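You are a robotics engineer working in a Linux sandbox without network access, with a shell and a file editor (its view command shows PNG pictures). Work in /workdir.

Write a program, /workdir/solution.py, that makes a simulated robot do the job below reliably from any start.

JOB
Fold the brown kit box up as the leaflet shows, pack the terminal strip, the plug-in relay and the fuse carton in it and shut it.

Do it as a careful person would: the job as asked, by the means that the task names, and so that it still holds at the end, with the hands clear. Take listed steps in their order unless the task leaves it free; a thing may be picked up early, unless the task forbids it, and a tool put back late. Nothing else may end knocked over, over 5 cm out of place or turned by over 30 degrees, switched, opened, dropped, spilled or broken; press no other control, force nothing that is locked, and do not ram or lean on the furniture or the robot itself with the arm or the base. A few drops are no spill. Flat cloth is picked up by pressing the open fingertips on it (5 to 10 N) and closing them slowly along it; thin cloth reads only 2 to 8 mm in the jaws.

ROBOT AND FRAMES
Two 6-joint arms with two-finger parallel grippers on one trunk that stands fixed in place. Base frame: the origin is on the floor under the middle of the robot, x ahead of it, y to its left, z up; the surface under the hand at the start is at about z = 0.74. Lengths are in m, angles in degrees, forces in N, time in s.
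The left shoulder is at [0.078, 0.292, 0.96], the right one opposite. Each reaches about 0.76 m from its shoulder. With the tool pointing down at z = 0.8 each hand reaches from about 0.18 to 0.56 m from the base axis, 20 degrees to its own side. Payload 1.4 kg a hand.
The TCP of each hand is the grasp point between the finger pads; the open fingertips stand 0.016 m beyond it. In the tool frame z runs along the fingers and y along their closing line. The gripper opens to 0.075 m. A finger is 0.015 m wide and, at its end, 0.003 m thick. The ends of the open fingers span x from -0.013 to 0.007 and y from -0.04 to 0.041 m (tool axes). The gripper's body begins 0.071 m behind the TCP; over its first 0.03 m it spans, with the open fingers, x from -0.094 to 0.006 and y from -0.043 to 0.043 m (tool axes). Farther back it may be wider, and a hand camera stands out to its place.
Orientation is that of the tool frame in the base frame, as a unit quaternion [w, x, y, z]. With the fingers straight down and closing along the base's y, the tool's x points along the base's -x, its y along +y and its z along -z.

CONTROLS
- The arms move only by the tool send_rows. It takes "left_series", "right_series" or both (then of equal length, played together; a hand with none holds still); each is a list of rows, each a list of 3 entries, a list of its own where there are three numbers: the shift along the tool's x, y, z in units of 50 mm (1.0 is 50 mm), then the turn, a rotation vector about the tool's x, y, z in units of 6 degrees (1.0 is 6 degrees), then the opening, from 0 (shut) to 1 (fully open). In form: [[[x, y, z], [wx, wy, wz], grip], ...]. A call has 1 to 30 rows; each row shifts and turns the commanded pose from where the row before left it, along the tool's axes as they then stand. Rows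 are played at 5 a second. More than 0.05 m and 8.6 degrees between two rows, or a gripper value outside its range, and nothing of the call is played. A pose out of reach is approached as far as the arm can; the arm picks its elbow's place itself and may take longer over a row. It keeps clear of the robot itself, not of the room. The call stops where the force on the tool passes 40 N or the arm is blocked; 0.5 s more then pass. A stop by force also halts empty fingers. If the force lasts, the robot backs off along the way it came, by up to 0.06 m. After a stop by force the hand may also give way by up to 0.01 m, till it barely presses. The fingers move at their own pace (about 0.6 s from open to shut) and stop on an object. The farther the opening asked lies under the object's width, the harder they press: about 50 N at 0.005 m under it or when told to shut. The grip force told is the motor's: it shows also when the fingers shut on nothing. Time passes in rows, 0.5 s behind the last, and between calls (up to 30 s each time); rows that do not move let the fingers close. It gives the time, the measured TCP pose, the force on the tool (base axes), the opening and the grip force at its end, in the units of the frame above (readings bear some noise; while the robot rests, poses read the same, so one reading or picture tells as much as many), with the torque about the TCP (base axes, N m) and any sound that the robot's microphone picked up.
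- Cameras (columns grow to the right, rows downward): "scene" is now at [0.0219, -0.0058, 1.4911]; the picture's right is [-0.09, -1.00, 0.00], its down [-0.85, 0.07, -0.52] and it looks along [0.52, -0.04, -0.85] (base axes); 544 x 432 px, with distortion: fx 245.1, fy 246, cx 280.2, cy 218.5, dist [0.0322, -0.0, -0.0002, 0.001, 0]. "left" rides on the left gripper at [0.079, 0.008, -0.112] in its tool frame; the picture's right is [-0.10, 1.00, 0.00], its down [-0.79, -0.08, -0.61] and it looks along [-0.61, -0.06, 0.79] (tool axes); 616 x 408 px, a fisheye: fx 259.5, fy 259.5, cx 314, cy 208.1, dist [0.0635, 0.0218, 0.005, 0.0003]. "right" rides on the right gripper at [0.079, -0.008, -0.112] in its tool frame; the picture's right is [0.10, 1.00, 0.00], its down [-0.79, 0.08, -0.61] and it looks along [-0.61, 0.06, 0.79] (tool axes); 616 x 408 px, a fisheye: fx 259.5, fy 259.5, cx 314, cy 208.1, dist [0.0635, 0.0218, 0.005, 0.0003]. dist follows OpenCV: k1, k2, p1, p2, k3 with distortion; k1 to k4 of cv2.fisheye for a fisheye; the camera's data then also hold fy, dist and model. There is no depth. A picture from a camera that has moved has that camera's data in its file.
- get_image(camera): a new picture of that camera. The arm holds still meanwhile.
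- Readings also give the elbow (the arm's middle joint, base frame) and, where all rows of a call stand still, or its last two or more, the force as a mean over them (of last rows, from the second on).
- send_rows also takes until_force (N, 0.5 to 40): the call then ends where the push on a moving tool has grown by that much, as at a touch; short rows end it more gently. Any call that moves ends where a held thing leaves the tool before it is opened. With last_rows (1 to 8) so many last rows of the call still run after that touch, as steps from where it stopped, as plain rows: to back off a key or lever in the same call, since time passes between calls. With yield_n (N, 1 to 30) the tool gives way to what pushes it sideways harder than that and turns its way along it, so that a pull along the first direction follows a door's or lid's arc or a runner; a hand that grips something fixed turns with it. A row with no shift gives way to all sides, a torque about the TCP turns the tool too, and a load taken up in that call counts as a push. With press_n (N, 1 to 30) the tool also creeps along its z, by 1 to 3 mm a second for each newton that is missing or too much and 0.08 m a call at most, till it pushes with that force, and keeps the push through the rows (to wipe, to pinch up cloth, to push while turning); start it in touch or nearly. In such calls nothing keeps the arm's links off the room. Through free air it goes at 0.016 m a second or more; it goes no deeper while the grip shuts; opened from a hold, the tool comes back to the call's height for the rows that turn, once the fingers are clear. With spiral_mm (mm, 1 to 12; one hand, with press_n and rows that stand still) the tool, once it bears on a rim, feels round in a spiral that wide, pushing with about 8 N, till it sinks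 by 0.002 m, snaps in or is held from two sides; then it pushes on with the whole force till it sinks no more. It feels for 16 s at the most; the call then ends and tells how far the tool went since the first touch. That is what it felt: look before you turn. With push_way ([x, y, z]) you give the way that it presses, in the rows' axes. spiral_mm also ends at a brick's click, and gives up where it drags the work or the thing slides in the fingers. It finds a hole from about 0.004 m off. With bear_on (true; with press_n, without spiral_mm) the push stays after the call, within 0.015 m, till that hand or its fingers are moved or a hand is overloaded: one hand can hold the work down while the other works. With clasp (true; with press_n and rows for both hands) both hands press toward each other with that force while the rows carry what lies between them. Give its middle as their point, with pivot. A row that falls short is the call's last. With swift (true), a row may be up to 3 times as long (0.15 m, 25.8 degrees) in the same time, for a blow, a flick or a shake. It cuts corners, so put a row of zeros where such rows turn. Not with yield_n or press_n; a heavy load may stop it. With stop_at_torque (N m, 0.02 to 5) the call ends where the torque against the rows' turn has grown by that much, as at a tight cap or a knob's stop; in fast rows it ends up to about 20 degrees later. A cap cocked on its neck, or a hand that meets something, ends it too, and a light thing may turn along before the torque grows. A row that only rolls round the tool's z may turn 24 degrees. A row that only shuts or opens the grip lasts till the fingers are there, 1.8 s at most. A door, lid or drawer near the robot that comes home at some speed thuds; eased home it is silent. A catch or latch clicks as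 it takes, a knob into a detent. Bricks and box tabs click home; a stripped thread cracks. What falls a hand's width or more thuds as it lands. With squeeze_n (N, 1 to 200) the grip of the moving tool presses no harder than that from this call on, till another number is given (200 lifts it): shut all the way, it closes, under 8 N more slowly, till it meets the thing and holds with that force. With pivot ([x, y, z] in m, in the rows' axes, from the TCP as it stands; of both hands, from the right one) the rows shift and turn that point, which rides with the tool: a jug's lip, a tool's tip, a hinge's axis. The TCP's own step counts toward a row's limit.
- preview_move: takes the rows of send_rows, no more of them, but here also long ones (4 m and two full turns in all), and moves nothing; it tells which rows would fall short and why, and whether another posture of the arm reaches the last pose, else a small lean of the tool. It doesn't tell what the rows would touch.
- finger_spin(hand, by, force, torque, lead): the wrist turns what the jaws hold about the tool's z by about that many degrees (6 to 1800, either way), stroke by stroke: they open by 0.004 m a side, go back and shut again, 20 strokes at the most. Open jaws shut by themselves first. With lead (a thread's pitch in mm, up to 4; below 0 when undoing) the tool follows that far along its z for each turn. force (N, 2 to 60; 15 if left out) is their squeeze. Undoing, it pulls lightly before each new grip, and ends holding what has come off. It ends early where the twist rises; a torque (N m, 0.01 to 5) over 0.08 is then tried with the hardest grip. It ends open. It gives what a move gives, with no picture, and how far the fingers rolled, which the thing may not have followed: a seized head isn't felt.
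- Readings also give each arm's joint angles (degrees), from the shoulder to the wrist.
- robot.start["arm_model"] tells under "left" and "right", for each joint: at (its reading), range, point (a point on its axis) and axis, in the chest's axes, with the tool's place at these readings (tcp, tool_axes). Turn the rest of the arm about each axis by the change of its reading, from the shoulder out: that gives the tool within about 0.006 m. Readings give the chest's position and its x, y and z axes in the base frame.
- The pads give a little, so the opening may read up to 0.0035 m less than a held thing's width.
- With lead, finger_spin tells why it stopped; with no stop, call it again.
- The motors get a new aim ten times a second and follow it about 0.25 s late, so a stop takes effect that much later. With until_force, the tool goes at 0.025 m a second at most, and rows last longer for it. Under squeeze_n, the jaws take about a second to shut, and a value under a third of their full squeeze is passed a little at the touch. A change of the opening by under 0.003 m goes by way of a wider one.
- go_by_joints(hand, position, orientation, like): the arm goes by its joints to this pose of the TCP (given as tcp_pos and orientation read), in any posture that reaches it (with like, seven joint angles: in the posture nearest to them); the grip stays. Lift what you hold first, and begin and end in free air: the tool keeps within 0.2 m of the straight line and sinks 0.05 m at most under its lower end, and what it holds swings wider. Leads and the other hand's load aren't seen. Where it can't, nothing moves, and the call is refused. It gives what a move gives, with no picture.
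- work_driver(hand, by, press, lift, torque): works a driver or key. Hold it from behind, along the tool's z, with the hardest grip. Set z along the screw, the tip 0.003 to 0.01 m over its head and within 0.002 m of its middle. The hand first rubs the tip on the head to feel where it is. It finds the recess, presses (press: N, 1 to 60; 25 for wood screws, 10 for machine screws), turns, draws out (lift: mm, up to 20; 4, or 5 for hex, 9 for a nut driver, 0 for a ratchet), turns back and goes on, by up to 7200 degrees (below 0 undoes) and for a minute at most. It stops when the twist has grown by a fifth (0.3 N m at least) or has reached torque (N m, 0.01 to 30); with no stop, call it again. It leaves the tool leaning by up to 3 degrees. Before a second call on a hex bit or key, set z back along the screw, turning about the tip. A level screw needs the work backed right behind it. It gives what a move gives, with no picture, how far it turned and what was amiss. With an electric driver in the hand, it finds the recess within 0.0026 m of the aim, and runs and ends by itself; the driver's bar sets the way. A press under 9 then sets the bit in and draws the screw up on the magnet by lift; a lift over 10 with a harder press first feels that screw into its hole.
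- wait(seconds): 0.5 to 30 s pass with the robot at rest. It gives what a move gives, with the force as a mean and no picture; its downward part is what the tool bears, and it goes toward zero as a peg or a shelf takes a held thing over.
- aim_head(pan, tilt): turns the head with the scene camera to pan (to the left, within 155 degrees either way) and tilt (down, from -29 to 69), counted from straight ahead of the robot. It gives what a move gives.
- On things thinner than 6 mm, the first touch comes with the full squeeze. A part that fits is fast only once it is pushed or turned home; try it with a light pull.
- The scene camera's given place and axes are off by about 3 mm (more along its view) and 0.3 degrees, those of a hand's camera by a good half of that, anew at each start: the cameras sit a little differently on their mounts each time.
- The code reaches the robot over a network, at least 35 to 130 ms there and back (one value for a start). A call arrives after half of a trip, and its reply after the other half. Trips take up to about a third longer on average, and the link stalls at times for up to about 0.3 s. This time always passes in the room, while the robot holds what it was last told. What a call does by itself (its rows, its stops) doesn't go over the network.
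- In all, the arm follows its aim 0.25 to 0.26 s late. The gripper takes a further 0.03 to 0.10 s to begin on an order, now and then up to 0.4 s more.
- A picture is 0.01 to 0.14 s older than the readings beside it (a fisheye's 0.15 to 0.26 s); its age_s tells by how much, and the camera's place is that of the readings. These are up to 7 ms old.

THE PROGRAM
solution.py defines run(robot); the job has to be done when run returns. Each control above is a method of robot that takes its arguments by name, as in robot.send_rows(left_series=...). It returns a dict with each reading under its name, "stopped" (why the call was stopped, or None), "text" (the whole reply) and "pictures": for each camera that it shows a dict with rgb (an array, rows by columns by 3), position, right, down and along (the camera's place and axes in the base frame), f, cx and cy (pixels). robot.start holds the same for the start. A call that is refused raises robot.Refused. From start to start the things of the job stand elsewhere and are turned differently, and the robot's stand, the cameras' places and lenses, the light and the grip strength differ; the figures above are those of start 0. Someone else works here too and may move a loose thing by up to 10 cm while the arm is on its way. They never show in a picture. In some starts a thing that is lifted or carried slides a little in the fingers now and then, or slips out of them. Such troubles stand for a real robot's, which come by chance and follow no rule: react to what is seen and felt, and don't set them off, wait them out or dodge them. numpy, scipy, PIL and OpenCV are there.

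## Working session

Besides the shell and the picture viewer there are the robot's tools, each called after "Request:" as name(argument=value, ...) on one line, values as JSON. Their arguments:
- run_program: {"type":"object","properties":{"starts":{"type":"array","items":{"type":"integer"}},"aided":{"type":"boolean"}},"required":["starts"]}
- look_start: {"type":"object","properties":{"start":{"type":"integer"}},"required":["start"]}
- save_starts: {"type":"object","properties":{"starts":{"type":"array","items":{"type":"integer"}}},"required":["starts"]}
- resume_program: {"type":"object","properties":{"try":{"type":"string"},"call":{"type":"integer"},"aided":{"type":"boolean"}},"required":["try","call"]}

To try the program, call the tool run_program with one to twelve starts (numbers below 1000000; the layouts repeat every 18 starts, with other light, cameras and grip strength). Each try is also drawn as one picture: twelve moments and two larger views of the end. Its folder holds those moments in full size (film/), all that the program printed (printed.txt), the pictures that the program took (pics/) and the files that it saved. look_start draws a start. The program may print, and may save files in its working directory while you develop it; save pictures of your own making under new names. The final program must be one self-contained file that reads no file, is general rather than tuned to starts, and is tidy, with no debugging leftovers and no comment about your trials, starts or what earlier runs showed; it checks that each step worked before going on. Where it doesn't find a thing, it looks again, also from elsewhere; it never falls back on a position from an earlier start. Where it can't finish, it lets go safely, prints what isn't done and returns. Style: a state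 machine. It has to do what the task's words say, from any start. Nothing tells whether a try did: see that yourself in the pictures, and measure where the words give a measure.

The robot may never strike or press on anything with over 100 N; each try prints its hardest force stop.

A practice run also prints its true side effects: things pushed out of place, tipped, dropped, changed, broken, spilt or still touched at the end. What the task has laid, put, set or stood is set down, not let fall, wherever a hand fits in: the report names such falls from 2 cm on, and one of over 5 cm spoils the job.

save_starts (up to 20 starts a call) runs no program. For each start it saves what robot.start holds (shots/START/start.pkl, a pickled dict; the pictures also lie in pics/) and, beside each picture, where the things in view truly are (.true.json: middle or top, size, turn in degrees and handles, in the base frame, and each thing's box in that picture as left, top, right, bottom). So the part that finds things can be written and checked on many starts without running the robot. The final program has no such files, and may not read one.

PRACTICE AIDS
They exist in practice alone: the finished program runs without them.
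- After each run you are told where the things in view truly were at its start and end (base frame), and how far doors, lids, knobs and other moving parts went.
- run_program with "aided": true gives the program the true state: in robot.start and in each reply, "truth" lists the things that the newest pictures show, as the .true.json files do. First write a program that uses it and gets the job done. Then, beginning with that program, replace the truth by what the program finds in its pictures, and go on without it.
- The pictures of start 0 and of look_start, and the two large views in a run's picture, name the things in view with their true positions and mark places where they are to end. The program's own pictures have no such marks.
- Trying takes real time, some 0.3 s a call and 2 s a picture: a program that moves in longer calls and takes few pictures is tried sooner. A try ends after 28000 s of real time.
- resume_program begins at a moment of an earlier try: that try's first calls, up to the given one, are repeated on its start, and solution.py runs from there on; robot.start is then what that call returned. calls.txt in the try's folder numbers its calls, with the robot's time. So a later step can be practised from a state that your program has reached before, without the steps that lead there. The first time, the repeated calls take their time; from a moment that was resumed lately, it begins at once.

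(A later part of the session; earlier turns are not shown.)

```bash
cd /workdir; cat src/head.py src/geom.py src/model.py src/camera.py src/track0.py src/world.py
```

```text
"""Fold the kit box, pack the three parts in it and shut it.

The job is a state machine (class Job). Below it lie the skills (Folder, Packer, Closer), the paths and poses at the
box (Bench), the arm control (Rig) and the estimate of the box, the arms and the cameras (World).
All lengths are in mm, angles in degrees and forces in N.
"""
import re
from collections import Counter, namedtuple
from itertools import product

import cv2
import numpy as np
from scipy.ndimage import gaussian_filter, label, map_coordinates
from scipy.spatial.transform import Rotation

# ---------------------------------------------------------------- geometry

X, Y, Z = np.eye(3)


def unit(v):
    v = np.asarray(v, float)
    return v / (np.linalg.norm(v, axis=-1, keepdims=True) + 1e-12)


def turn(axis, angle):
    """Rotation matrix for a turn about an axis."""
    x, y, z = unit(axis)
    k = np.array([[0, -z, y], [z, 0, -x], [-y, x, 0]])
    a = np.radians(angle)
    return np.eye(3) + np.sin(a) * k + (1 - np.cos(a)) * k @ k


def from_rotvec(v):
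    return turn(v, np.linalg.norm(v))


def rotvec(R):
    return Rotation.from_matrix(R).as_rotvec(degrees=True)


def frame(R=np.eye(3), p=(0, 0, 0)):
    T = np.eye(4)
    T[:3, :3], T[:3, 3] = R, p
    return T


def inverse(T):
    return frame(T[:3, :3].T, -T[:3, :3].T @ T[:3, 3])


def about(point, axis, angle):
    """Rigid turn about the line through a point."""
    R = turn(axis, angle)
    return frame(R, point - R @ point)


def apply(T, points):
    return np.asarray(points, float) @ T[:3, :3].T + T[:3, 3]


def shifted(T, d):
    return frame(T[:3, :3], T[:3, 3] + d)


def blend(A, B, s):
    R = A[:3, :3] @ from_rotvec(s * rotvec(A[:3, :3].T @ B[:3, :3]))
    return frame(R, (1 - s) * A[:3, 3] + s * B[:3, 3])


def cosd(a):
    return np.cos(np.radians(a))


def sind(a):
    return np.sin(np.radians(a))


def heading(a):
    return np.array([cosd(a), sind(a)])


def wrap(a, period=360):
    return (a + period / 2) % period - period / 2


def pointing(lean, camera):
    """The tool's rotation when the hand leans by angles toward x and y and has its camera on the given side."""
    z = -unit([*np.tan(np.radians(lean)), 1])
    y = unit(np.cross(z, [*camera, 0]))
    return np.c_[np.cross(y, z), y, z]


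def read_pose(reply, hand):
    w, x, y, z = reply[hand + "_orientation"]
    return frame(Rotation.from_quat([x, y, z, w]).as_matrix(), 1000 * np.array(reply[hand + "_tcp_pos"]))


# ---------------------------------------------------------------- the blank

# Box frame: origin under the middle of the floor panel, u across, v toward the lid, z up.
CARD = 2.8
SIDE_U, WALL_V, EAR_V, WING_U = 91.4, 81.5, 78.2, 87.0
TOP_V, INNER_V, LID_V, FLAP_V = 129.6, 136.3, 129.7, 282.7
SIDE_EDGE, WING_EDGE, INNER_EDGE, FLAP_EDGE = 139.5, 127.1, 182.5, 321.6


def mirrored(half):
    return half + [(-u, v) for u, v in half[::-1]]


def blank_panels():
    """name: (parent, hinge point, hinge axis, outline) in the flat blank."""
    panels = {
        "floor": (None, None, None, mirrored([(SIDE_U, -WALL_V), (SIDE_U, -EAR_V), (SIDE_U, EAR_V), (SIDE_U, WALL_V)])),
        "front": ("floor", (0, -WALL_V), -X, mirrored([(92.8, -TOP_V), (92.8, -86), (SIDE_U, -WALL_V)])),
        "top": ("front", (0, -TOP_V), -X, mirrored([(88.7, -INNER_V), (88.7, -TOP_V)])),
        "inner": ("top", (0, -INNER_V), -X, mirrored([(33.5, -INNER_EDGE), (35.5, -185.4), (67.5, -185.4), (69.5, -INNER_EDGE),
                                                      (85.8, -INNER_EDGE), (88.7, -INNER_V)])),
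        "back": ("floor", (0, WALL_V), X, mirrored([(SIDE_U, WALL_V), (SIDE_U, LID_V)])),
        "lid": ("back", (0, LID_V), X, mirrored([(WING_U, LID_V), (WING_U, 135), (WING_U, 276), (WING_U, FLAP_V)])),
        "flap": ("lid", (0, FLAP_V), X, mirrored([(82.3, FLAP_V), (70.8, FLAP_EDGE)])),
    }
    for s in (1, -1):
        parts = {
            "side": ("floor", (SIDE_U, 0), -s * Y, [(SIDE_U, -EAR_V), (SIDE_EDGE, -EAR_V), (SIDE_EDGE, EAR_V), (SIDE_U, EAR_V)]),
            "front ear": (("side", s), (0, -EAR_V), -X, [(94.8, -138.2), (127.4, -138.2), (137.7, -118.2), (137.7, -EAR_V), (94.8, -EAR_V)]),
            "back ear": (("side", s), (0, EAR_V), X, [(94.8, EAR_V), (137.7, EAR_V), (137.7, 113.2), (127.4, 133.2), (94.8, 133.2)]),
            "wing": ("lid", (WING_U, 0), -s * Y, [(WING_U, 135), (95, 137.3), (104.3, 143.3), (115.5, 157.3), (WING_EDGE, 179),
                                                  (WING_EDGE, 260), (WING_U, 276)]),
        }
        for name, (parent, (u, v), axis, outline) in parts.items():
            panels[name, s] = (parent, (s * u, v), axis, [(s * a, b) for a, b in outline[::s]])
    return panels


PANELS = blank_panels()
CREASES = [name for name in PANELS if name != "floor"]
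SLOTS = [[(s * u, v) for u, v in [(33, -77.4), (33, -72.8), (69, -72.8), (69, -77.4)][::s]] for s in (1, -1)]


def carries(crease, name):
    return name is not None and (name == crease or carries(crease, PANELS[name][0]))


CARRIES = {crease: np.array([carries(crease, name) for name in PANELS]) for crease in CREASES}


def riding(creases):
    """Which panels ride on any of the creases."""
    return np.any([np.zeros(len(PANELS), bool)] + [CARRIES[crease] for crease in creases], 0)


def panel_frames(angles):
    """For each panel, the map from the flat blank to the box frame."""
    frames = {"floor": np.eye(4)}
    for name in CREASES:
        parent, (u, v), axis, _ = PANELS[name]
        frames[name] = frames[parent] @ about(np.array([u, v, CARD / 2]), axis, angles.get(name, 0.0))
    return frames


def edge_samples(spacing=5.0):
    """Points along all panel edges: panel index, place in the flat blank, direction along the edge."""
    index, places, tangents = [], [], []
    for i, name in enumerate(PANELS):
        for outline in [PANELS[name][3]] + (SLOTS if name == "floor" else []):
            for a, b in zip(np.array(outline, float), np.roll(outline, -1, 0)):
                length = np.linalg.norm(b - a)
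                count = int(round((length - 3) / spacing)) if length > 7 else 0
                for k in range(count):
                    index.append(i)
                    places.append([*(a + unit(b - a) * (1.5 + (length - 3) * (k + 0.5) / count)), 0])
                    tangents.append([*unit(b - a), 0])
    return np.array(index), np.array(places), np.array(tangents)


EDGE_PANEL, EDGE_PLACE, EDGE_ALONG = edge_samples()


def inside(outline, points):
    """Which of the points lie within a polygon."""
    a = np.array(outline, float)
    b = np.roll(a, -1, 0)
    x, y = points[:, :1], points[:, 1:2]
    spans = (a[:, 1] > y) != (b[:, 1] > y)
    cross = a[:, 0] + (y - a[:, 1]) * (b[:, 0] - a[:, 0]) / (b[:, 1] - a[:, 1] + 1e-12)
    return (spans & (x < cross)).sum(1) % 2 == 1


def cast(frames, eye, points):
    """For rays from the eye through points: the first panel hit (-1: none), how far (1: at the point), on which face."""
    hit, depth, face = np.full(len(points), -1), np.full(len(points), np.inf), np.zeros(len(points))
    for i, name in enumerate(PANELS):
        back = inverse(frames[name])
        e, d = apply(back, eye), (points - eye) @ back[:3, :3].T
        for height in (0.0, CARD):
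            t = (height - e[2]) / np.where(abs(d[:, 2]) < 1e-9, 1e-9, d[:, 2])
            k = np.flatnonzero((t > 0) & (t < depth))
            at = e + t[k, None] * d[k]
            on = inside(PANELS[name][3], at)
            if name == "floor":
                on &= ~(inside(SLOTS[0], at) | inside(SLOTS[1], at))
            k = k[on]
            hit[k], depth[k], face[k] = i, t[k], np.sign(e[2] - CARD / 2)
    return hit, depth, face


# ---------------------------------------------------------------- pictures

class Picture:
    """One picture with its lens and its camera's reported pose."""

    def __init__(self, data):
        self.rgb = np.asarray(data["rgb"], float)
        self.fisheye = data["model"] == "fisheye"
        self.focal = np.array([data["f"], data["fy"]])
        self.centre = np.array([data["cx"], data["cy"]])
        self.dist = np.array(data["dist"], float)
        u, _, vt = np.linalg.svd(np.stack([data["right"], data["down"], data["along"]], 1))
        self.pose = frame(u @ vt, 1000 * np.array(data["position"]))
        self.smooth = gaussian_filter(self.rgb, (0.7, 0.7, 0))
        self.usable = np.zeros(self.rgb.shape[:2], np.uint8)
        self.usable[3:-3, 3:-3] = 1
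        if self.fisheye:
            rows, cols = np.indices(self.usable.shape)
            self.usable[np.hypot(cols - self.centre[0], rows - self.centre[1]) > 1.14 * self.focal[0]] = 0
        self.framed = self.usable.copy()

    def pixels(self, points):
        """Pixels of points given in the camera's frame."""
        k, xy = self.dist, points[..., :2]
        if self.fisheye:
            r = np.linalg.norm(xy, axis=-1, keepdims=True) + 1e-9
            t = np.minimum(np.arctan2(r, points[..., 2:]), 1.6)
            return self.centre + self.focal * xy / r * t * np.polyval([k[3], k[2], k[1], k[0], 1], t * t)
        xy = xy / np.maximum(points[..., 2:], 1.0)
        r2 = np.sum(xy * xy, -1, keepdims=True)
        skew = 2 * xy * (xy @ k[[3, 2]])[..., None] + r2 * k[[3, 2]]
        return self.centre + self.focal * (xy * np.polyval([k[4], k[1], k[0], 1], r2) + skew)

    def rays(self, pixels):
        """Unit rays, in the camera's frame, through pixels."""
        K = np.array([[self.focal[0], 0, self.centre[0]], [0, self.focal[1], self.centre[1]], [0, 0, 1]])
        undistort = cv2.fisheye.undistortPoints if self.fisheye else cv2.undistortPoints
        xy = undistort(np.array(pixels, float).reshape(-1, 1, 2), K, self.dist)[:, 0]
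        return unit(np.c_[xy, np.ones(len(xy))])

    def sample(self, pixels):
        where = [pixels[..., 1], pixels[..., 0]]
        return np.stack([map_coordinates(self.smooth[..., c], where, order=1, mode="nearest") for c in range(3)], -1)

    def sees(self, pixels, past_arms=False):
        mask = self.framed if past_arms else self.usable
        return map_coordinates(mask, [pixels[..., 1], pixels[..., 0]], order=0) > 0


# ---------------------------------------------------------------- edge tracking

def box_points(x, y, z):
    return np.array([(a, b, c) for a in x for b in y for c in z], float)


def hand_parts(gap):
    """Convex parts of a hand in the tool frame."""
    # Cross-sections of a finger: z, x of its back edge, thickness there and at its front edge.
    rings = [(16, -7, 3, 3), (-10, -29, 5, 9), (-32, -53, 6, 17), (-52, -92, 8, 27), (-64, -92, 8, 27)]
    parts = [box_points((-94, 6), (-46, 46), (-84, -64)), box_points((-90, -14), (-30, 30), (-200, -84))]
    for sign in (1, -1):
        corners = np.array([[(x, sign * (gap / 2 + y), z) for x, y in ((x0, 0), (x0, t0), (6, 0), (6, t1))] for z, x0, t0, t1 in rings])
        parts += [corners[i:i + 2].reshape(-1, 3) for i in range(len(rings) - 1)]
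    return parts


TRUNK_FRONT, TRUNK_TOP = 150.0, 880.0
TRUNK = box_points((0, TRUNK_FRONT + 8), (-400, 400), (TRUNK_TOP - 100, TRUNK_TOP))
CAMERA_PARTS = [box_points((66, 104), (-24, 24), (-136, -98)), box_points((-14, 70), (-14, 14), (-120, -106))]


def blot(picture, eye, parts, margin):
    """Mark the pixels covered by convex parts as unusable."""
    for part in parts:
        a, b = np.triu_indices(len(part), 1)
        points = apply(inverse(eye), np.concatenate([part[a] + s * (part[b] - part[a]) for s in (0, 0.33, 0.67, 1)]))
        points = points[points[:, 2] > 0.2 * np.linalg.norm(points, axis=1)]
        if len(points) > 2:
            hull = cv2.convexHull(np.round(picture.pixels(points)).astype(np.int32))
            cv2.fillConvexPoly(picture.usable, hull, 0)
            cv2.polylines(picture.usable, [hull], True, 0, 2 * margin)


def visible_edges(picture, eye, angles):
    """The model's edge points that a camera at `eye` (box frame) should see."""
    frames = panel_frames(angles)
    F = np.array([frames[name] for name in PANELS])[EDGE_PANEL]
    R, normal = F[:, :3, :3], F[:, :3, 2]
    low = np.einsum("nij,nj->ni", R, EDGE_PLACE) + F[:, :3, 3]
    along = np.einsum("nij,nj->ni", R, EDGE_ALONG)
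    outward = np.cross(along, normal)
    ray = unit(low - eye[:3, 3])
    facing = -np.sign(np.sum(ray * normal, 1))
    lit_rim = (np.sum(ray * outward, 1) < 0) & (outward[:, 2] > 0.3)
    height = CARD * ((facing > 0) ^ lit_rim)
    points = low + height[:, None] * normal
    across = unit(np.cross(along, ray))
    across *= np.sign(np.sum(across * outward, 1))[:, None]
    pixel = np.linalg.norm(points - eye[:3, 3], axis=1, keepdims=True) / picture.focal[0]
    own, own_depth, own_face = cast(frames, eye[:3, 3], points - 1.5 * pixel * across)
    other, other_depth, other_face = cast(frames, eye[:3, 3], points + 1.5 * pixel * across)
    far, _, _ = cast(frames, eye[:3, 3], points + 3.0 * pixel * across)
    clear = (own == EDGE_PANEL) & (abs(np.sum(ray * normal, 1)) > 0.1)
    outline = clear & (other < 0) & (far < 0)
    normals = np.array([frames[name][:3, 2] for name in PANELS])
    shade = abs(normals[other][:, 2] * other_face - normal[:, 2] * facing)
    inner = clear & (other >= 0) & (other == far) & (shade > 0.4) & (other_depth > 0.97)
    k = np.flatnonzero(outline | inner)
    return dict(k=k, points=points[k], along=along[k], across=across[k], outline=outline[k], frames=frames,
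                darker=np.sign(normal[k, 2] * facing[k] - normals[other[k]][:, 2] * other_face[k]))


def find_edges(picture, eye, edges, reach):
    """Search across each model edge for the picture's edge: pixel normals, offsets and strengths."""
    back = inverse(eye)
    at = picture.pixels(apply(back, edges["points"]))
    t = unit(picture.pixels(apply(back, edges["points"] + edges["along"])) - at)
    n = np.c_[t[:, 1], -t[:, 0]]
    n *= np.sign(np.sum(n * (picture.pixels(apply(back, edges["points"] + edges["across"])) - at), 1))[:, None]
    s = np.arange(-reach - 1.5, reach + 1.6, 0.5)
    line = at[:, None] + s[None, :, None] * n[:, None]
    colour = picture.sample(line)
    red, brown = colour[..., 0], colour[..., 0] - colour[..., 2]
    value = np.where(edges["outline"][:, None], 0.4 * red + brown, edges["darker"][:, None] * red)
    drop = value[:, :-4] - value[:, 4:]
    seen = picture.sees(line)
    drop[~(seen[:, :-4] & seen[:, 4:])] = 0
    s = s[2:-2]
    best = 1 + np.argmax((drop * np.exp(-0.5 * (s / reach) ** 2))[:, 1:-1], 1)
    rows = np.arange(len(best))
    a, b, c = drop[rows, best - 1], drop[rows, best], drop[rows, best + 1]
    offset = s[best] + 0.5 * np.clip(0.5 * (a - c) / np.minimum(a - 2 * b + c, -1e-6), -1, 1)
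    return n, offset, b, picture.sees(at)


# ---------------------------------------------------------------- what is known of the box, the arms and the cameras

TABLE_Z = 740.0
HANDS = ("left", "right")
BOX, HEAD = slice(0, 3), slice(3, 9)
OFFSET = {"left": slice(9, 15), "right": slice(15, 21)}
PLAY = {"left": slice(21, 27), "right": slice(27, 33)}
MOUNT = {"left": slice(33, 36), "right": slice(36, 39)}
CREASE = {name: 39 + i for i, name in enumerate(CREASES)}
PLAY_SPREAD = np.array([0.25, 0.2, 0.3, 0.35, 0.3, 0.3])


class World:
    """A Kalman filter over the box's place, its crease angles and the errors of the arms and cameras."""

    def __init__(self, start):
        self.chains = {hand: Chain(start, hand) for hand in HANDS}
        self.mounts = {hand: inverse(read_pose(start, hand)) @ Picture(start["pictures"][hand]).pose for hand in HANDS}
        self.x = np.zeros(39 + len(CREASES))
        spread = np.full(len(self.x), 0.05)
        spread[HEAD] = [0.3, 0.3, 0.3, 4, 4, 5]
        for hand in HANDS:
            spread[OFFSET[hand]] = [0.8, 1.0, 1.5, 2.5, 2.5, 2.5]
            spread[PLAY[hand]] = PLAY_SPREAD
            spread[MOUNT[hand]] = [1.0, 1.0, 0.5]
        self.cov = np.diag(spread ** 2)

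    def reset(self, index, value, spread):
        self.x[index] = value
        self.cov[index, :] = self.cov[:, index] = 0
        k = np.arange(len(self.x))[index]
        self.cov[k, k] = np.square(spread)

    def loosen(self, shift, yaw):
        """Allow for the box having moved, and for its bent creases having crept."""
        self.cov[BOX, BOX] += np.diag(np.square([shift, shift, yaw]))
        self.doubt([name for name in CREASES if abs(self.angle(name)) > 5], 0.3 + 0.25 * yaw)

    def expect(self, name, angle, spread=0.05):
        self.reset(CREASE[name], angle, spread)

    def doubt(self, names, spread):
        """Allow for creases having turned."""
        for name in names:
            self.cov[CREASE[name], CREASE[name]] += spread ** 2

    def angle(self, name):
        return self.x[CREASE[name]]

    def angles(self, x=None):
        return {name: (self.x if x is None else x)[i] for name, i in CREASE.items()}

    def box(self, x=None):
        a, b, yaw = (self.x if x is None else x)[BOX]
        return frame(turn(Z, yaw), (a, b, TABLE_Z))

    def error(self, hand, q, x=None):
        """The rigid map from the pose that is read at joint angles q to the true pose."""
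        x = self.x if x is None else x
        chain = self.chains[hand]
        return chain.links(q + x[OFFSET[hand]] + x[PLAY[hand]])[2] @ inverse(chain.links(q)[2])

    def tool(self, hand, reply, x=None):
        return self.error(hand, np.array(reply[hand + "_joint angles"])[JOINTS], x) @ read_pose(reply, hand)

    def eye(self, camera, picture, reply, x=None):
        """A camera's true pose in the base frame."""
        x = self.x if x is None else x
        if camera == "scene":
            return picture.pose @ frame(from_rotvec(x[HEAD][:3]), x[HEAD][3:])
        q = np.array(reply[camera + "_joint angles"])[JOINTS]
        return self.error(camera, q, x) @ shifted(picture.pose, read_pose(reply, camera)[:3, :3] @ x[MOUNT[camera]])

    def hide_arms(self, camera, picture, reply):
        eye = self.eye(camera, picture, reply)
        blot(picture, eye, [TRUNK], 1)
        for hand in HANDS:
            parts = hand_parts(1000 * reply[hand + "_finger_gap"])
            if hand == camera:
                blot(picture, self.mounts[hand], parts, 4)
                continue
            tool = self.tool(hand, reply)
            joints = self.chains[hand].links(np.array(reply[hand + "_joint angles"])[JOINTS])[0]
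            cube = box_points(*[(-30, 30)] * 3)
            parts = [apply(tool, part) for part in parts + CAMERA_PARTS]
            parts += [np.vstack([a + cube, b + cube]) for a, b in zip(joints[1:4], joints[2:5])]
            blot(picture, eye, parts, 3)

    def support(self, camera, picture, reply, angles):
        """How well a picture bears out the panels that would ride on some creases at these angles."""
        eye = inverse(self.box()) @ self.eye(camera, picture, reply)
        edges = visible_edges(picture, eye, {**self.angles(), **angles})
        _, _, strengths, seen = find_edges(picture, eye, edges, 1.5)
        return np.sum(np.clip(strengths[seen & riding(angles)[EDGE_PANEL[edges["k"]]]] / 20, 0, 1) - 0.45)

    def track(self, camera, picture, reply, reaches=(12, 8, 5, 3, 3), skip=()):
        """Fit the state to a picture's edges, but for the panels that ride on the creases to skip.
        Gives the share of the model's edges that it found."""
        if camera != "scene":
            self.reset(PLAY[camera], 0, PLAY_SPREAD)
        own = [HEAD] if camera == "scene" else [OFFSET[camera], PLAY[camera], MOUNT[camera]]
        rigid = np.concatenate([np.arange(len(self.x))[s] for s in [BOX] + own])
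        prior = np.linalg.inv(self.cov)
        x = self.x.copy()
        for reach in reaches:
            eye = inverse(self.box(x)) @ self.eye(camera, picture, reply, x)
            edges = visible_edges(picture, eye, self.angles(x))
            normals, offsets, strengths, seen = find_edges(picture, eye, edges, reach)
            seen &= ~riding(skip)[EDGE_PANEL[edges["k"]]]
            k = seen & (strengths > 6)
            points, offsets, panel = edges["points"][k], offsets[k], EDGE_PANEL[edges["k"][k]]
            local = apply(inverse(eye), points)
            slope = np.stack([np.sum((picture.pixels(local + 0.1 * a) - picture.pixels(local)) * normals[k], 1) * 10 for a in np.eye(3)], 1)
            J = np.zeros((len(points), len(x)))
            for i in rigid:
                y = x.copy()
                y[i] += 0.01
                moved = apply(inverse(self.eye(camera, picture, reply, y)) @ self.box(y), points)
                J[:, i] = np.sum((moved - local) * slope, 1) * 100
            for name, i in CREASE.items():
                parent, (u, v), axis, _ = PANELS[name]
                F = edges["frames"][parent]
                motion = np.radians(np.cross(F[:3, :3] @ axis, points - apply(F, [u, v, CARD / 2]))) @ eye[:3, :3]
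                J[:, i] = np.sum(motion * slope, 1) * CARRIES[name][panel]
            step = np.zeros(len(x))
            for _ in range(6):
                misses = offsets - J @ step
                weights = 1 / (1 + (4 * misses / reach) ** 2) / (0.5 * reach) ** 2
                information = J.T @ (J * weights[:, None]) + prior
                step = np.linalg.solve(information, J.T @ (weights * offsets) + prior @ (self.x - x))
            x += step
        self.x, self.cov = x, np.linalg.inv(information)
        return np.sum(abs(misses) < 1.2) / max(seen.sum(), 1)
```

```bash
cd /workdir; cat src/rig.py src/bench.py
```

```text
# ---------------------------------------------------------------- moving the arms

STIFFNESS = np.radians([80, 80, 80, 10, 10, 10])  # N m a degree, for each joint
NO_LOAD = np.zeros(6)
MOST_GIVE = 76.0  # a command that leads the tool by much more counts as a blocked arm
TIP = FINGER_REACH * Z
HAND_BALLS = np.array([(-37, 0, -62, 76), (90, 0, -120, 28), (-44, 0, -166, 40)])  # middles and radii, in the tool frame


class Setback(Exception):
    """A step did not go as planned."""


def attempts(count, trouble):
    """Rounds for a loop that is left as soon as its step has worked."""
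    yield from range(count)
    raise Setback(trouble)


def load_at(force, tip=TIP):
    """A force (base axes) that the hand exerts at a point of the tool."""
    return np.r_[force, tip]


def row_count(start, end):
    step = inverse(start) @ end
    return int(1 + max(np.linalg.norm(step[:3, 3]) / 49, np.linalg.norm(rotvec(step[:3, :3])) / 8.5))


def rows_between(start, end, gap, count):
    steps = [inverse(blend(start, end, i / count)) @ blend(start, end, (i + 1) / count) for i in range(count)]
    return [[(step[:3, 3] / 50).tolist(), (rotvec(step[:3, :3]) / 6).tolist(), float(gap / FULL_GAP)] for step in steps]


class Arm:
    """What has been asked of one arm, and how far its joints trail their command either way."""

    def __init__(self, pose):
        self.command, self.aim, self.gap, self.load = pose, pose, FULL_GAP, NO_LOAD
        self.jaws, self.way = FULL_GAP, np.zeros(6)
        self.drag = np.array([0.35, 0.65, 0.5, 0.5, 0.45, 0.42]) * [[1], [1]]


class Rig:
    """The robot, driven in true poses of the base frame, with the joints' give and friction allowed for.
    A path is a list of keys, and a key is a pose, a gap and a load."""

    def __init__(self, robot):
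        self.robot, self.reply = robot, robot.start
        self.world = World(robot.start)
        self.arms = {hand: Arm(read_pose(robot.start, hand)) for hand in HANDS}
        self.clicks = 0

    def tool(self, hand):
        return self.world.tool(hand, self.reply)

    def gap(self, hand):
        return 1000 * self.reply[hand + "_finger_gap"]

    def joints(self, hand):
        return self.world.chains[hand].solve(read_pose(self.reply, hand))[0]

    def joints_for(self, hand, pose):
        """The joint readings at which the tool truly has this pose."""
        return self.world.chains[hand].solve(pose)[0] - self.world.x[OFFSET[hand]] - self.world.x[PLAY[hand]]

    def ease(self, hand, pose):
        """The least room that a pose leaves: to a joint's limit, to the stretched arm and to the trunk."""
        q, room = self.world.chains[hand].solve(pose)
        balls = apply(pose, HAND_BALLS[:, :3])
        trunk = np.hypot(np.maximum(balls[:, 0] - TRUNK_FRONT, 0), np.maximum(balls[:, 2] - TRUNK_TOP, 0)) - HAND_BALLS[:, 3]
        return min(room, q[2] - 35, trunk.min() / 2)

    def commands(self, hand, path):
        """The commanded poses and openings that take a hand along a path."""
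        arm, chain = self.arms[hand], self.world.chains[hand]
        commands, last = [], self.joints(hand)
        for pose, gap, load in path:
            q = self.joints_for(hand, pose)
            moves = abs(q - last) > 0.08
            arm.way, last = np.where(moves, np.sign(q - last), arm.way), np.where(moves, q, last)
            points, axes, tool = chain.links(q)
            give = np.cross(axes, apply(tool, load[3:]) - points) @ load[:3] / 1000 / STIFFNESS
            give /= max(1, np.linalg.norm(chain.links(q + give)[2][:3, 3] - tool[:3, 3]) / MOST_GIVE)
            q = np.clip(q + give + np.where(arm.way > 0, arm.drag[0], -arm.drag[1]), *(chain.limits + [0.5, -0.5]).T)
            # The gripper opens on its way to a change of under 3 mm, so none is asked of it.
            gap = path[-1][1] if abs(gap - path[-1][1]) <= 3.2 else gap
            arm.jaws = gap if abs(gap - arm.jaws) > 3.2 or gap in (0, FULL_GAP) else arm.jaws
            commands.append((chain.links(q)[2], arm.jaws))
        arm.aim, arm.gap, arm.load = path[-1]
        return commands

    def note(self, reply):
        self.reply = reply
        self.clicks += str(reply.get("heard")).count("click")

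    def play(self, paths, rest=0, carrying=False, **options):
        """Move hands along their paths together. Card that shifts in the jaws ends a call, which is then taken up again."""
        commands = {hand: self.commands(hand, path) for hand, path in paths.items()}
        count, done = max(map(len, commands.values())) + rest, 0
        while done < count:
            series, reached = {hand + "_series": [] for hand in paths}, []
            while done < count and len(reached) < 26:
                goals = {hand: commands[hand][min(done, len(commands[hand]) - 1)] for hand in paths}
                parts = max(row_count(self.arms[hand].command, goals[hand][0]) for hand in paths)
                for hand, (pose, gap) in goals.items():
                    series[hand + "_series"] += rows_between(self.arms[hand].command, pose, gap, parts)
                    self.arms[hand].command = pose
                done += 1
                reached += [done] * parts
            self.note(self.robot.send_rows(**series, **options))
            stop = self.reply["stopped"]
            if stop or "out of reach" in self.reply["text"]:
                for hand in paths:
                    self.arms[hand].command = read_pose(self.reply, hand)
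                row = re.search(r"row (\d+).*held thing left", stop or "")
                if carrying or not row:
                    for hand in paths:
                        self.arms[hand].aim, self.arms[hand].load = self.tool(hand), NO_LOAD
                    raise Setback(stop or "a pose is out of reach")
                done = min(reached[min(int(row[1]), len(reached)) - 1], count - 1)

    def route(self, hand, poses, gap, pace=40.0):
        """A path through free air: the fingertips go straight, and the wrist turns within its limits."""
        chain, last, path = self.world.chains[hand], self.arms[hand].aim, []
        for pose in poses:
            q0, q1, a, b = chain.solve(last)[0], chain.solve(pose)[0], apply(last, TIP), apply(pose, TIP)
            count = int(1 + max(np.linalg.norm(b - a) / pace, abs(q1 - q0)[4:].max() / 7, np.linalg.norm(pose[:3, 2] - last[:3, 2]) / 0.1))
            for s in np.arange(1, count + 1) / count:
                R = chain.links(q0 + s * (q1 - q0))[2][:3, :3]
                path.append((frame(R, a + s * (b - a) - R @ TIP), gap, NO_LOAD))
            last = pose
        return path

    def travel(self, hand, *poses, gap=None, pace=40.0, **options):
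        self.play({hand: self.route(hand, poses, self.arms[hand].gap if gap is None else gap, pace)}, **options)

    def vantage(self, hand, place, distance, twist=0):
        """A pose that points at a place on the table from a distance, and leans toward the shoulder as far as the reach asks."""
        toward = self.world.chains[hand].column[:2] - place
        facing = turn(Z, np.degrees(np.arctan2(toward[1], toward[0])))
        turns = [facing @ pointing((lean, 0), heading(twist)) for lean in range(0, 61, 6)]
        return max((frame(R, [*place, TABLE_Z] - R @ (TIP + distance * Z)) for R in turns), key=lambda pose: min(self.ease(hand, pose), 12))

    def retire(self, *hands):
        """Take hands up and aside, out of the head camera's view."""
        paths = {}
        for hand in hands:
            aim, rest = self.arms[hand].aim, self.vantage(hand, np.array([290, 400 * self.world.chains[hand].side]), 240)
            raised = blend(aim, shifted(aim, (rest[2, 3] - aim[2, 3]) * Z), 0.5)
            if np.linalg.norm(aim - rest) > 1:
                paths[hand] = self.route(hand, [raised, rest] if self.ease(hand, raised) > 5 else [rest], FULL_GAP, 45)
        if paths:
            self.play(paths)

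    def withdraw(self):
        """Stop pressing, let go, and draw both hands back along their fingers and away."""
        for stage in range(4):
            for hand in HANDS:
                tool, gap = self.tool(hand), min(self.gap(hand) + 25, FULL_GAP) if stage == 0 and self.gap(hand) > 1.5 else self.gap(hand)
                self.arms[hand].aim = tool
                try:
                    if stage == 0:
                        self.play({hand: [(tool, gap, NO_LOAD)]}, rest=3, squeeze_n=50)
                    elif stage == 3:
                        self.retire(hand)
                    elif tool[2, 3] < TABLE_Z + 200:
                        self.travel(hand, shifted(tool, 70 * (Z if stage == 2 else -tool[:3, 2])), gap=gap, pace=15)
                except (Setback, self.robot.Refused) as trouble:
                    print(f"The {hand} hand is hindered: {trouble}")

    def miss(self, hand):
        """How far the fingertips are from their aim."""
        return apply(self.arms[hand].aim, TIP) - apply(self.tool(hand), TIP)

    def settle(self, hand, **options):
        """In free air, work off what friction leaves between the tool and its aim, and learn that friction."""
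        arm = self.arms[hand]
        for _ in range(4):
            if np.linalg.norm(self.miss(hand)) < 1.2:
                break
            short = (self.joints_for(hand, arm.aim) - self.joints(hand)) * arm.way
            arm.drag = np.clip(arm.drag + 0.5 * short * [arm.way > 0, arm.way < 0], 0.1, 1.6)
            self.play({hand: [(arm.aim, arm.gap, arm.load)]}, rest=1, **options)

    def wait(self, seconds):
        self.note(self.robot.wait(seconds=seconds))

    def picture(self, camera):
        """A new picture, taken at rest, with the arms in it marked."""
        self.wait(0.5)
        picture = Picture(self.robot.get_image(camera=camera)["pictures"][camera])
        self.world.hide_arms(camera, picture, self.reply)
        return picture

    def top_view(self, camera, picture, *grid):
        return TopView(picture, self.world.eye(camera, picture, self.reply), *grid)


# ---------------------------------------------------------------- poses and paths at the box

TIP_HALF = np.array([5.0, 3.0])
A, V = np.eye(2)
STATION_Y = 50.0
FAR_X, MIDDLE_X, CLAMP_X = 352.0, 380.0, 408.0  # how far off the box stands for the work on its different parts


def with_gap(key, gap):
    return key[0], gap, key[2]


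def moved(key, by):
    return shifted(key[0], by), key[1], key[2]


class Bench:
    """Hand paths in work coordinates: a toward the robot, v toward the lid, z up, from the middle of the box's floor.
    The fore hand is the one at the front wall's end of the blank, the aft hand the one at the lid's end."""

    def __init__(self, rig, table):
        self.rig, self.world, self.table = rig, rig.world, table
        self.near = 1 if self.world.box()[0, 0] < 0 else -1
        self.fore, self.aft = HANDS[::self.near]
        self.own = {self.fore: -V, self.aft: V}
        self.mirror = np.array([self.near, 1, 1])
        self.outer_x = np.clip(table.near_edge + 130, CLAMP_X, 436)

    def station(self, x):
        """The box's place and yaw for work at this distance from the robot."""
        return np.array([x, STATION_Y * self.near, 90 + 90 * self.near])

    def key(self, tip, lean, camera, gap=0.0, finger=(0, 0), force=(0, 0, 0)):
        """A pose, gap and load. The hand leans by angles toward a and v and has its camera on the given side.
        `tip` is the lowest point of the fingertips' middle, or of the finger on the given side."""
        R = pointing(self.mirror[:2] * lean, self.mirror[:2] * camera)
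        point = np.array([0, np.sign(R[:2, 1] @ (self.mirror[:2] * finger)) * gap / 2, FINGER_REACH])
        place = self.mirror * tip + Z * (abs(R[2, :2]) @ TIP_HALF) - R @ point
        box = self.world.box()
        return box @ frame(R, place), gap, load_at(box[:3, :3] @ (self.mirror * force), point)

    def path(self, hand, keys, pace):
        arm = self.rig.arms[hand]
        last, path = (arm.aim, arm.gap, arm.load), []
        for pose, gap, load in keys:
            far = np.linalg.norm(apply(pose, load[3:]) - apply(last[0], load[3:])) / pace
            turned = np.linalg.norm(rotvec(last[0][:3, :3].T @ pose[:3, :3])) / min(7.0, 2 + pace / 2)
            count = int(np.ceil(max(far, turned, np.linalg.norm(load[:3] - last[2][:3]) / 6, 0.5)))
            for s in np.arange(1, count + 1) / count:
                path.append((blend(last[0], pose, s), last[1] + s * (gap - last[1]), last[2] + s * (load - last[2])))
            last = (pose, gap, load)
        return path

    def go(self, hand, *keys, pace=30.0, **options):
        if keys:
            self.rig.play({hand: self.path(hand, keys, pace)}, **options)

    def go_both(self, keys, pace=30.0, **options):
        self.rig.play({hand: self.path(hand, keys[hand], pace) for hand in keys}, **options)

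    def lag(self, hand, way):
        """How far the fingertips are short of their aim along a way."""
        return self.rig.miss(hand) @ self.world.box()[:3, :3] @ (self.mirror * way)

    def insist(self, hand, key, way, force, gain, most, within):
        """Push harder along a way until the fingertips are at their aim. Gives the force that it took."""
        for _ in range(6):
            lag = self.lag(hand, way)
            if lag < within or force >= most:
                break
            force = min(force + gain * lag, most)
            self.go(hand, key(force), rest=1)
        return force

    def standby(self, hand, v=None, gap=FULL_GAP):
        """A key above the hand's own end of the blank."""
        raised = hand == self.aft and self.world.angle("back") > 15
        v = (-150 if hand == self.fore else 340 if raised else 270) if v is None else v
        return self.key((0, v, 170 if raised else 110), 15 * self.own[hand], self.own[hand], gap)

    def stand_by(self, *hands):
        self.rig.play({hand: self.rig.route(hand, [self.standby(hand)[0]], FULL_GAP) for hand in hands or HANDS})

    def look(self, hand, **options):
        """Bring a hand to rest and fit the box to its picture."""
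        self.rig.settle(hand, **options)
        self.world.loosen(1, 0.4)
        if self.world.track(hand, self.rig.picture(hand), self.rig.reply) < 0.3:
            raise Setback("the box is not where it was")

    def gauge(self, hand, bounds, loose=()):
        """After a touch: find the box again, and the angles of some creases within their bounds."""
        world, picture = self.world, self.rig.picture(hand)
        world.loosen(8, 3)
        world.track(hand, picture, self.rig.reply, (20, 12, 8, 5, 3), skip=[*bounds, *loose])
        guesses = [dict(zip(bounds, angles)) for angles in product(*[np.arange(low, high + 1, 2) for low, high in bounds.values()])]
        for name, angle in max(guesses, key=lambda guess: world.support(hand, picture, self.rig.reply, guess)).items():
            world.expect(name, angle, 2)
        world.doubt(loose, 3)
        if world.track(hand, picture, self.rig.reply, (4, 3, 3)) < 0.3:
            raise Setback("the box is not where it was")

    def find_again(self, hand):
        """After a touch that may have moved the box."""
        self.world.loosen(10, 3)
        if self.world.track(hand, self.rig.picture(hand), self.rig.reply, (24, 16, 10, 6, 4, 3, 3)) < 0.3:
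            raise Setback("the box is not where it was")

    def reassess(self, state):
        self.stand_by()
        self.find_again(self.fore)

    def pin_for(self, hand, end):
        """A place on the card and a side for the camera, at which a hand can take the box from where it is to an end pose."""
        move, own = end @ inverse(self.world.box()), self.own[hand]

        def ease(pin):
            poses = [self.key((*pin[0], z), 12 * own, pin[1])[0] for z in (0, 90)]
            return min(12, *[self.rig.ease(hand, T @ pose) for T in (np.eye(4), move) for pose in poses])

        rows = (222, 260) if hand == self.aft else (-20, -105) if self.world.angle("front") < 3 else (-20,)
        return max([((a, v), unit(side * A + own)) for a in (0, 40, -40, 70) for v in rows for side in (0.7, 0.2, 1.5, -0.4)], key=ease)

    def shift(self, goal):
        """Slide the box to a place and yaw under the shut fingers of both hands."""
        end = frame(turn(Z, goal[2]), (*goal[:2], TABLE_Z))
        pins = {hand: self.pin_for(hand, end) for hand in HANDS}

        def keys(box, *heights, force=0):
            move = box @ inverse(self.world.box())
            drag = lambda at: unit(apply(end, self.mirror * [*at, 0]) - apply(self.world.box(), self.mirror * [*at, 0]))
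            return {hand: [(move @ self.key((*at, z), 12 * self.own[hand], camera)[0], 0, load_at(force * (0.5 * drag(at) - Z)))
                           for z in heights] for hand, (at, camera) in pins.items()}

        self.rig.play({hand: self.rig.route(hand, [above[0][0]], 0) for hand, above in keys(self.world.box(), 90).items()})
        self.find_again(self.aft)
        self.look(self.fore)
        start = self.world.box()
        self.go_both(keys(start, 10))
        self.go_both(keys(start, 2), pace=4)
        self.go_both(keys(blend(start, end, 0.03), CARD, force=6), pace=4)
        steps = [keys(blend(start, end, s), CARD, force=6) for s in (0.25, 0.5, 0.75, 1)]
        self.go_both({hand: [step[hand][0] for step in steps] for hand in HANDS}, pace=8)
        self.go_both(keys(end, CARD, 90))
        self.world.reset(BOX, goal, [6, 6, 3])
        self.stand_by()
        self.find_again(self.fore)

    def stands_at(self, x):
        off = self.world.x[BOX] - self.station(x)
        return abs(off[0]) < 12 and abs(off[1]) < 20 and abs(wrap(off[2])) < 5

    def take_station(self, x):
        for _ in attempts(4, "the box does not slide to its place"):
            if self.stands_at(x):
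                break
            self.shift(self.station(x))


class Hinge:
    """Keys for a hand whose jaws lie across a crease: x runs from the crease inward, and a positive lean is inward.
    The tilt is along the crease, toward the camera's side."""

    def __init__(self, bench, origin, inward, camera, tilt=0):
        self.bench, self.origin, self.inward, self.camera, self.tilt = bench, np.array(origin), inward, camera, tilt

    def key(self, side, x, z, lean, gap, push=0.0, lift=0.0):
        along = np.degrees(np.arctan2(sind(self.tilt), cosd(self.tilt) * cosd(lean)))
        return self.bench.key((*(self.origin + x * self.inward), z), lean * self.inward + along * self.camera,
                              self.camera, gap, side * self.inward, (*(push * self.inward), lift))

    def outer(self, *place):
        return self.key(-1, *place)

    def inner(self, *place):
        return self.key(1, *place)


class Hold:
    """One hand pressed down on the box, which it keeps in place while the other works."""

    def __init__(self, bench, hand, tip, lean, camera, weight, gap=0.0, rise=None):
        self.bench, self.hand = bench, hand
        key = lambda up, force=0: bench.key(tip + up * Z, lean, camera, gap, force=-force * Z)
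        bench.go(hand, key(rise or 90 - tip[2]))
        bench.look(hand)
        bench.go(hand, key(7), pace=20)
        bench.rig.settle(hand)
        self.key = key(0, weight)
        bench.go(hand, key(-0.5), self.key, pace=3.5)

    def brace(self, push):
        """Push along v as well, against what the other hand does."""
        pose, gap, load = self.key
        self.bench.go(self.hand, (pose, gap, load + load_at(push * self.bench.world.box()[:3, 1], np.zeros(3))))

    def lift(self, height=90):
        pose, gap, _ = self.key
        self.bench.go(self.hand, (pose, gap, NO_LOAD), (shifted(pose, height * Z), gap, NO_LOAD))
```

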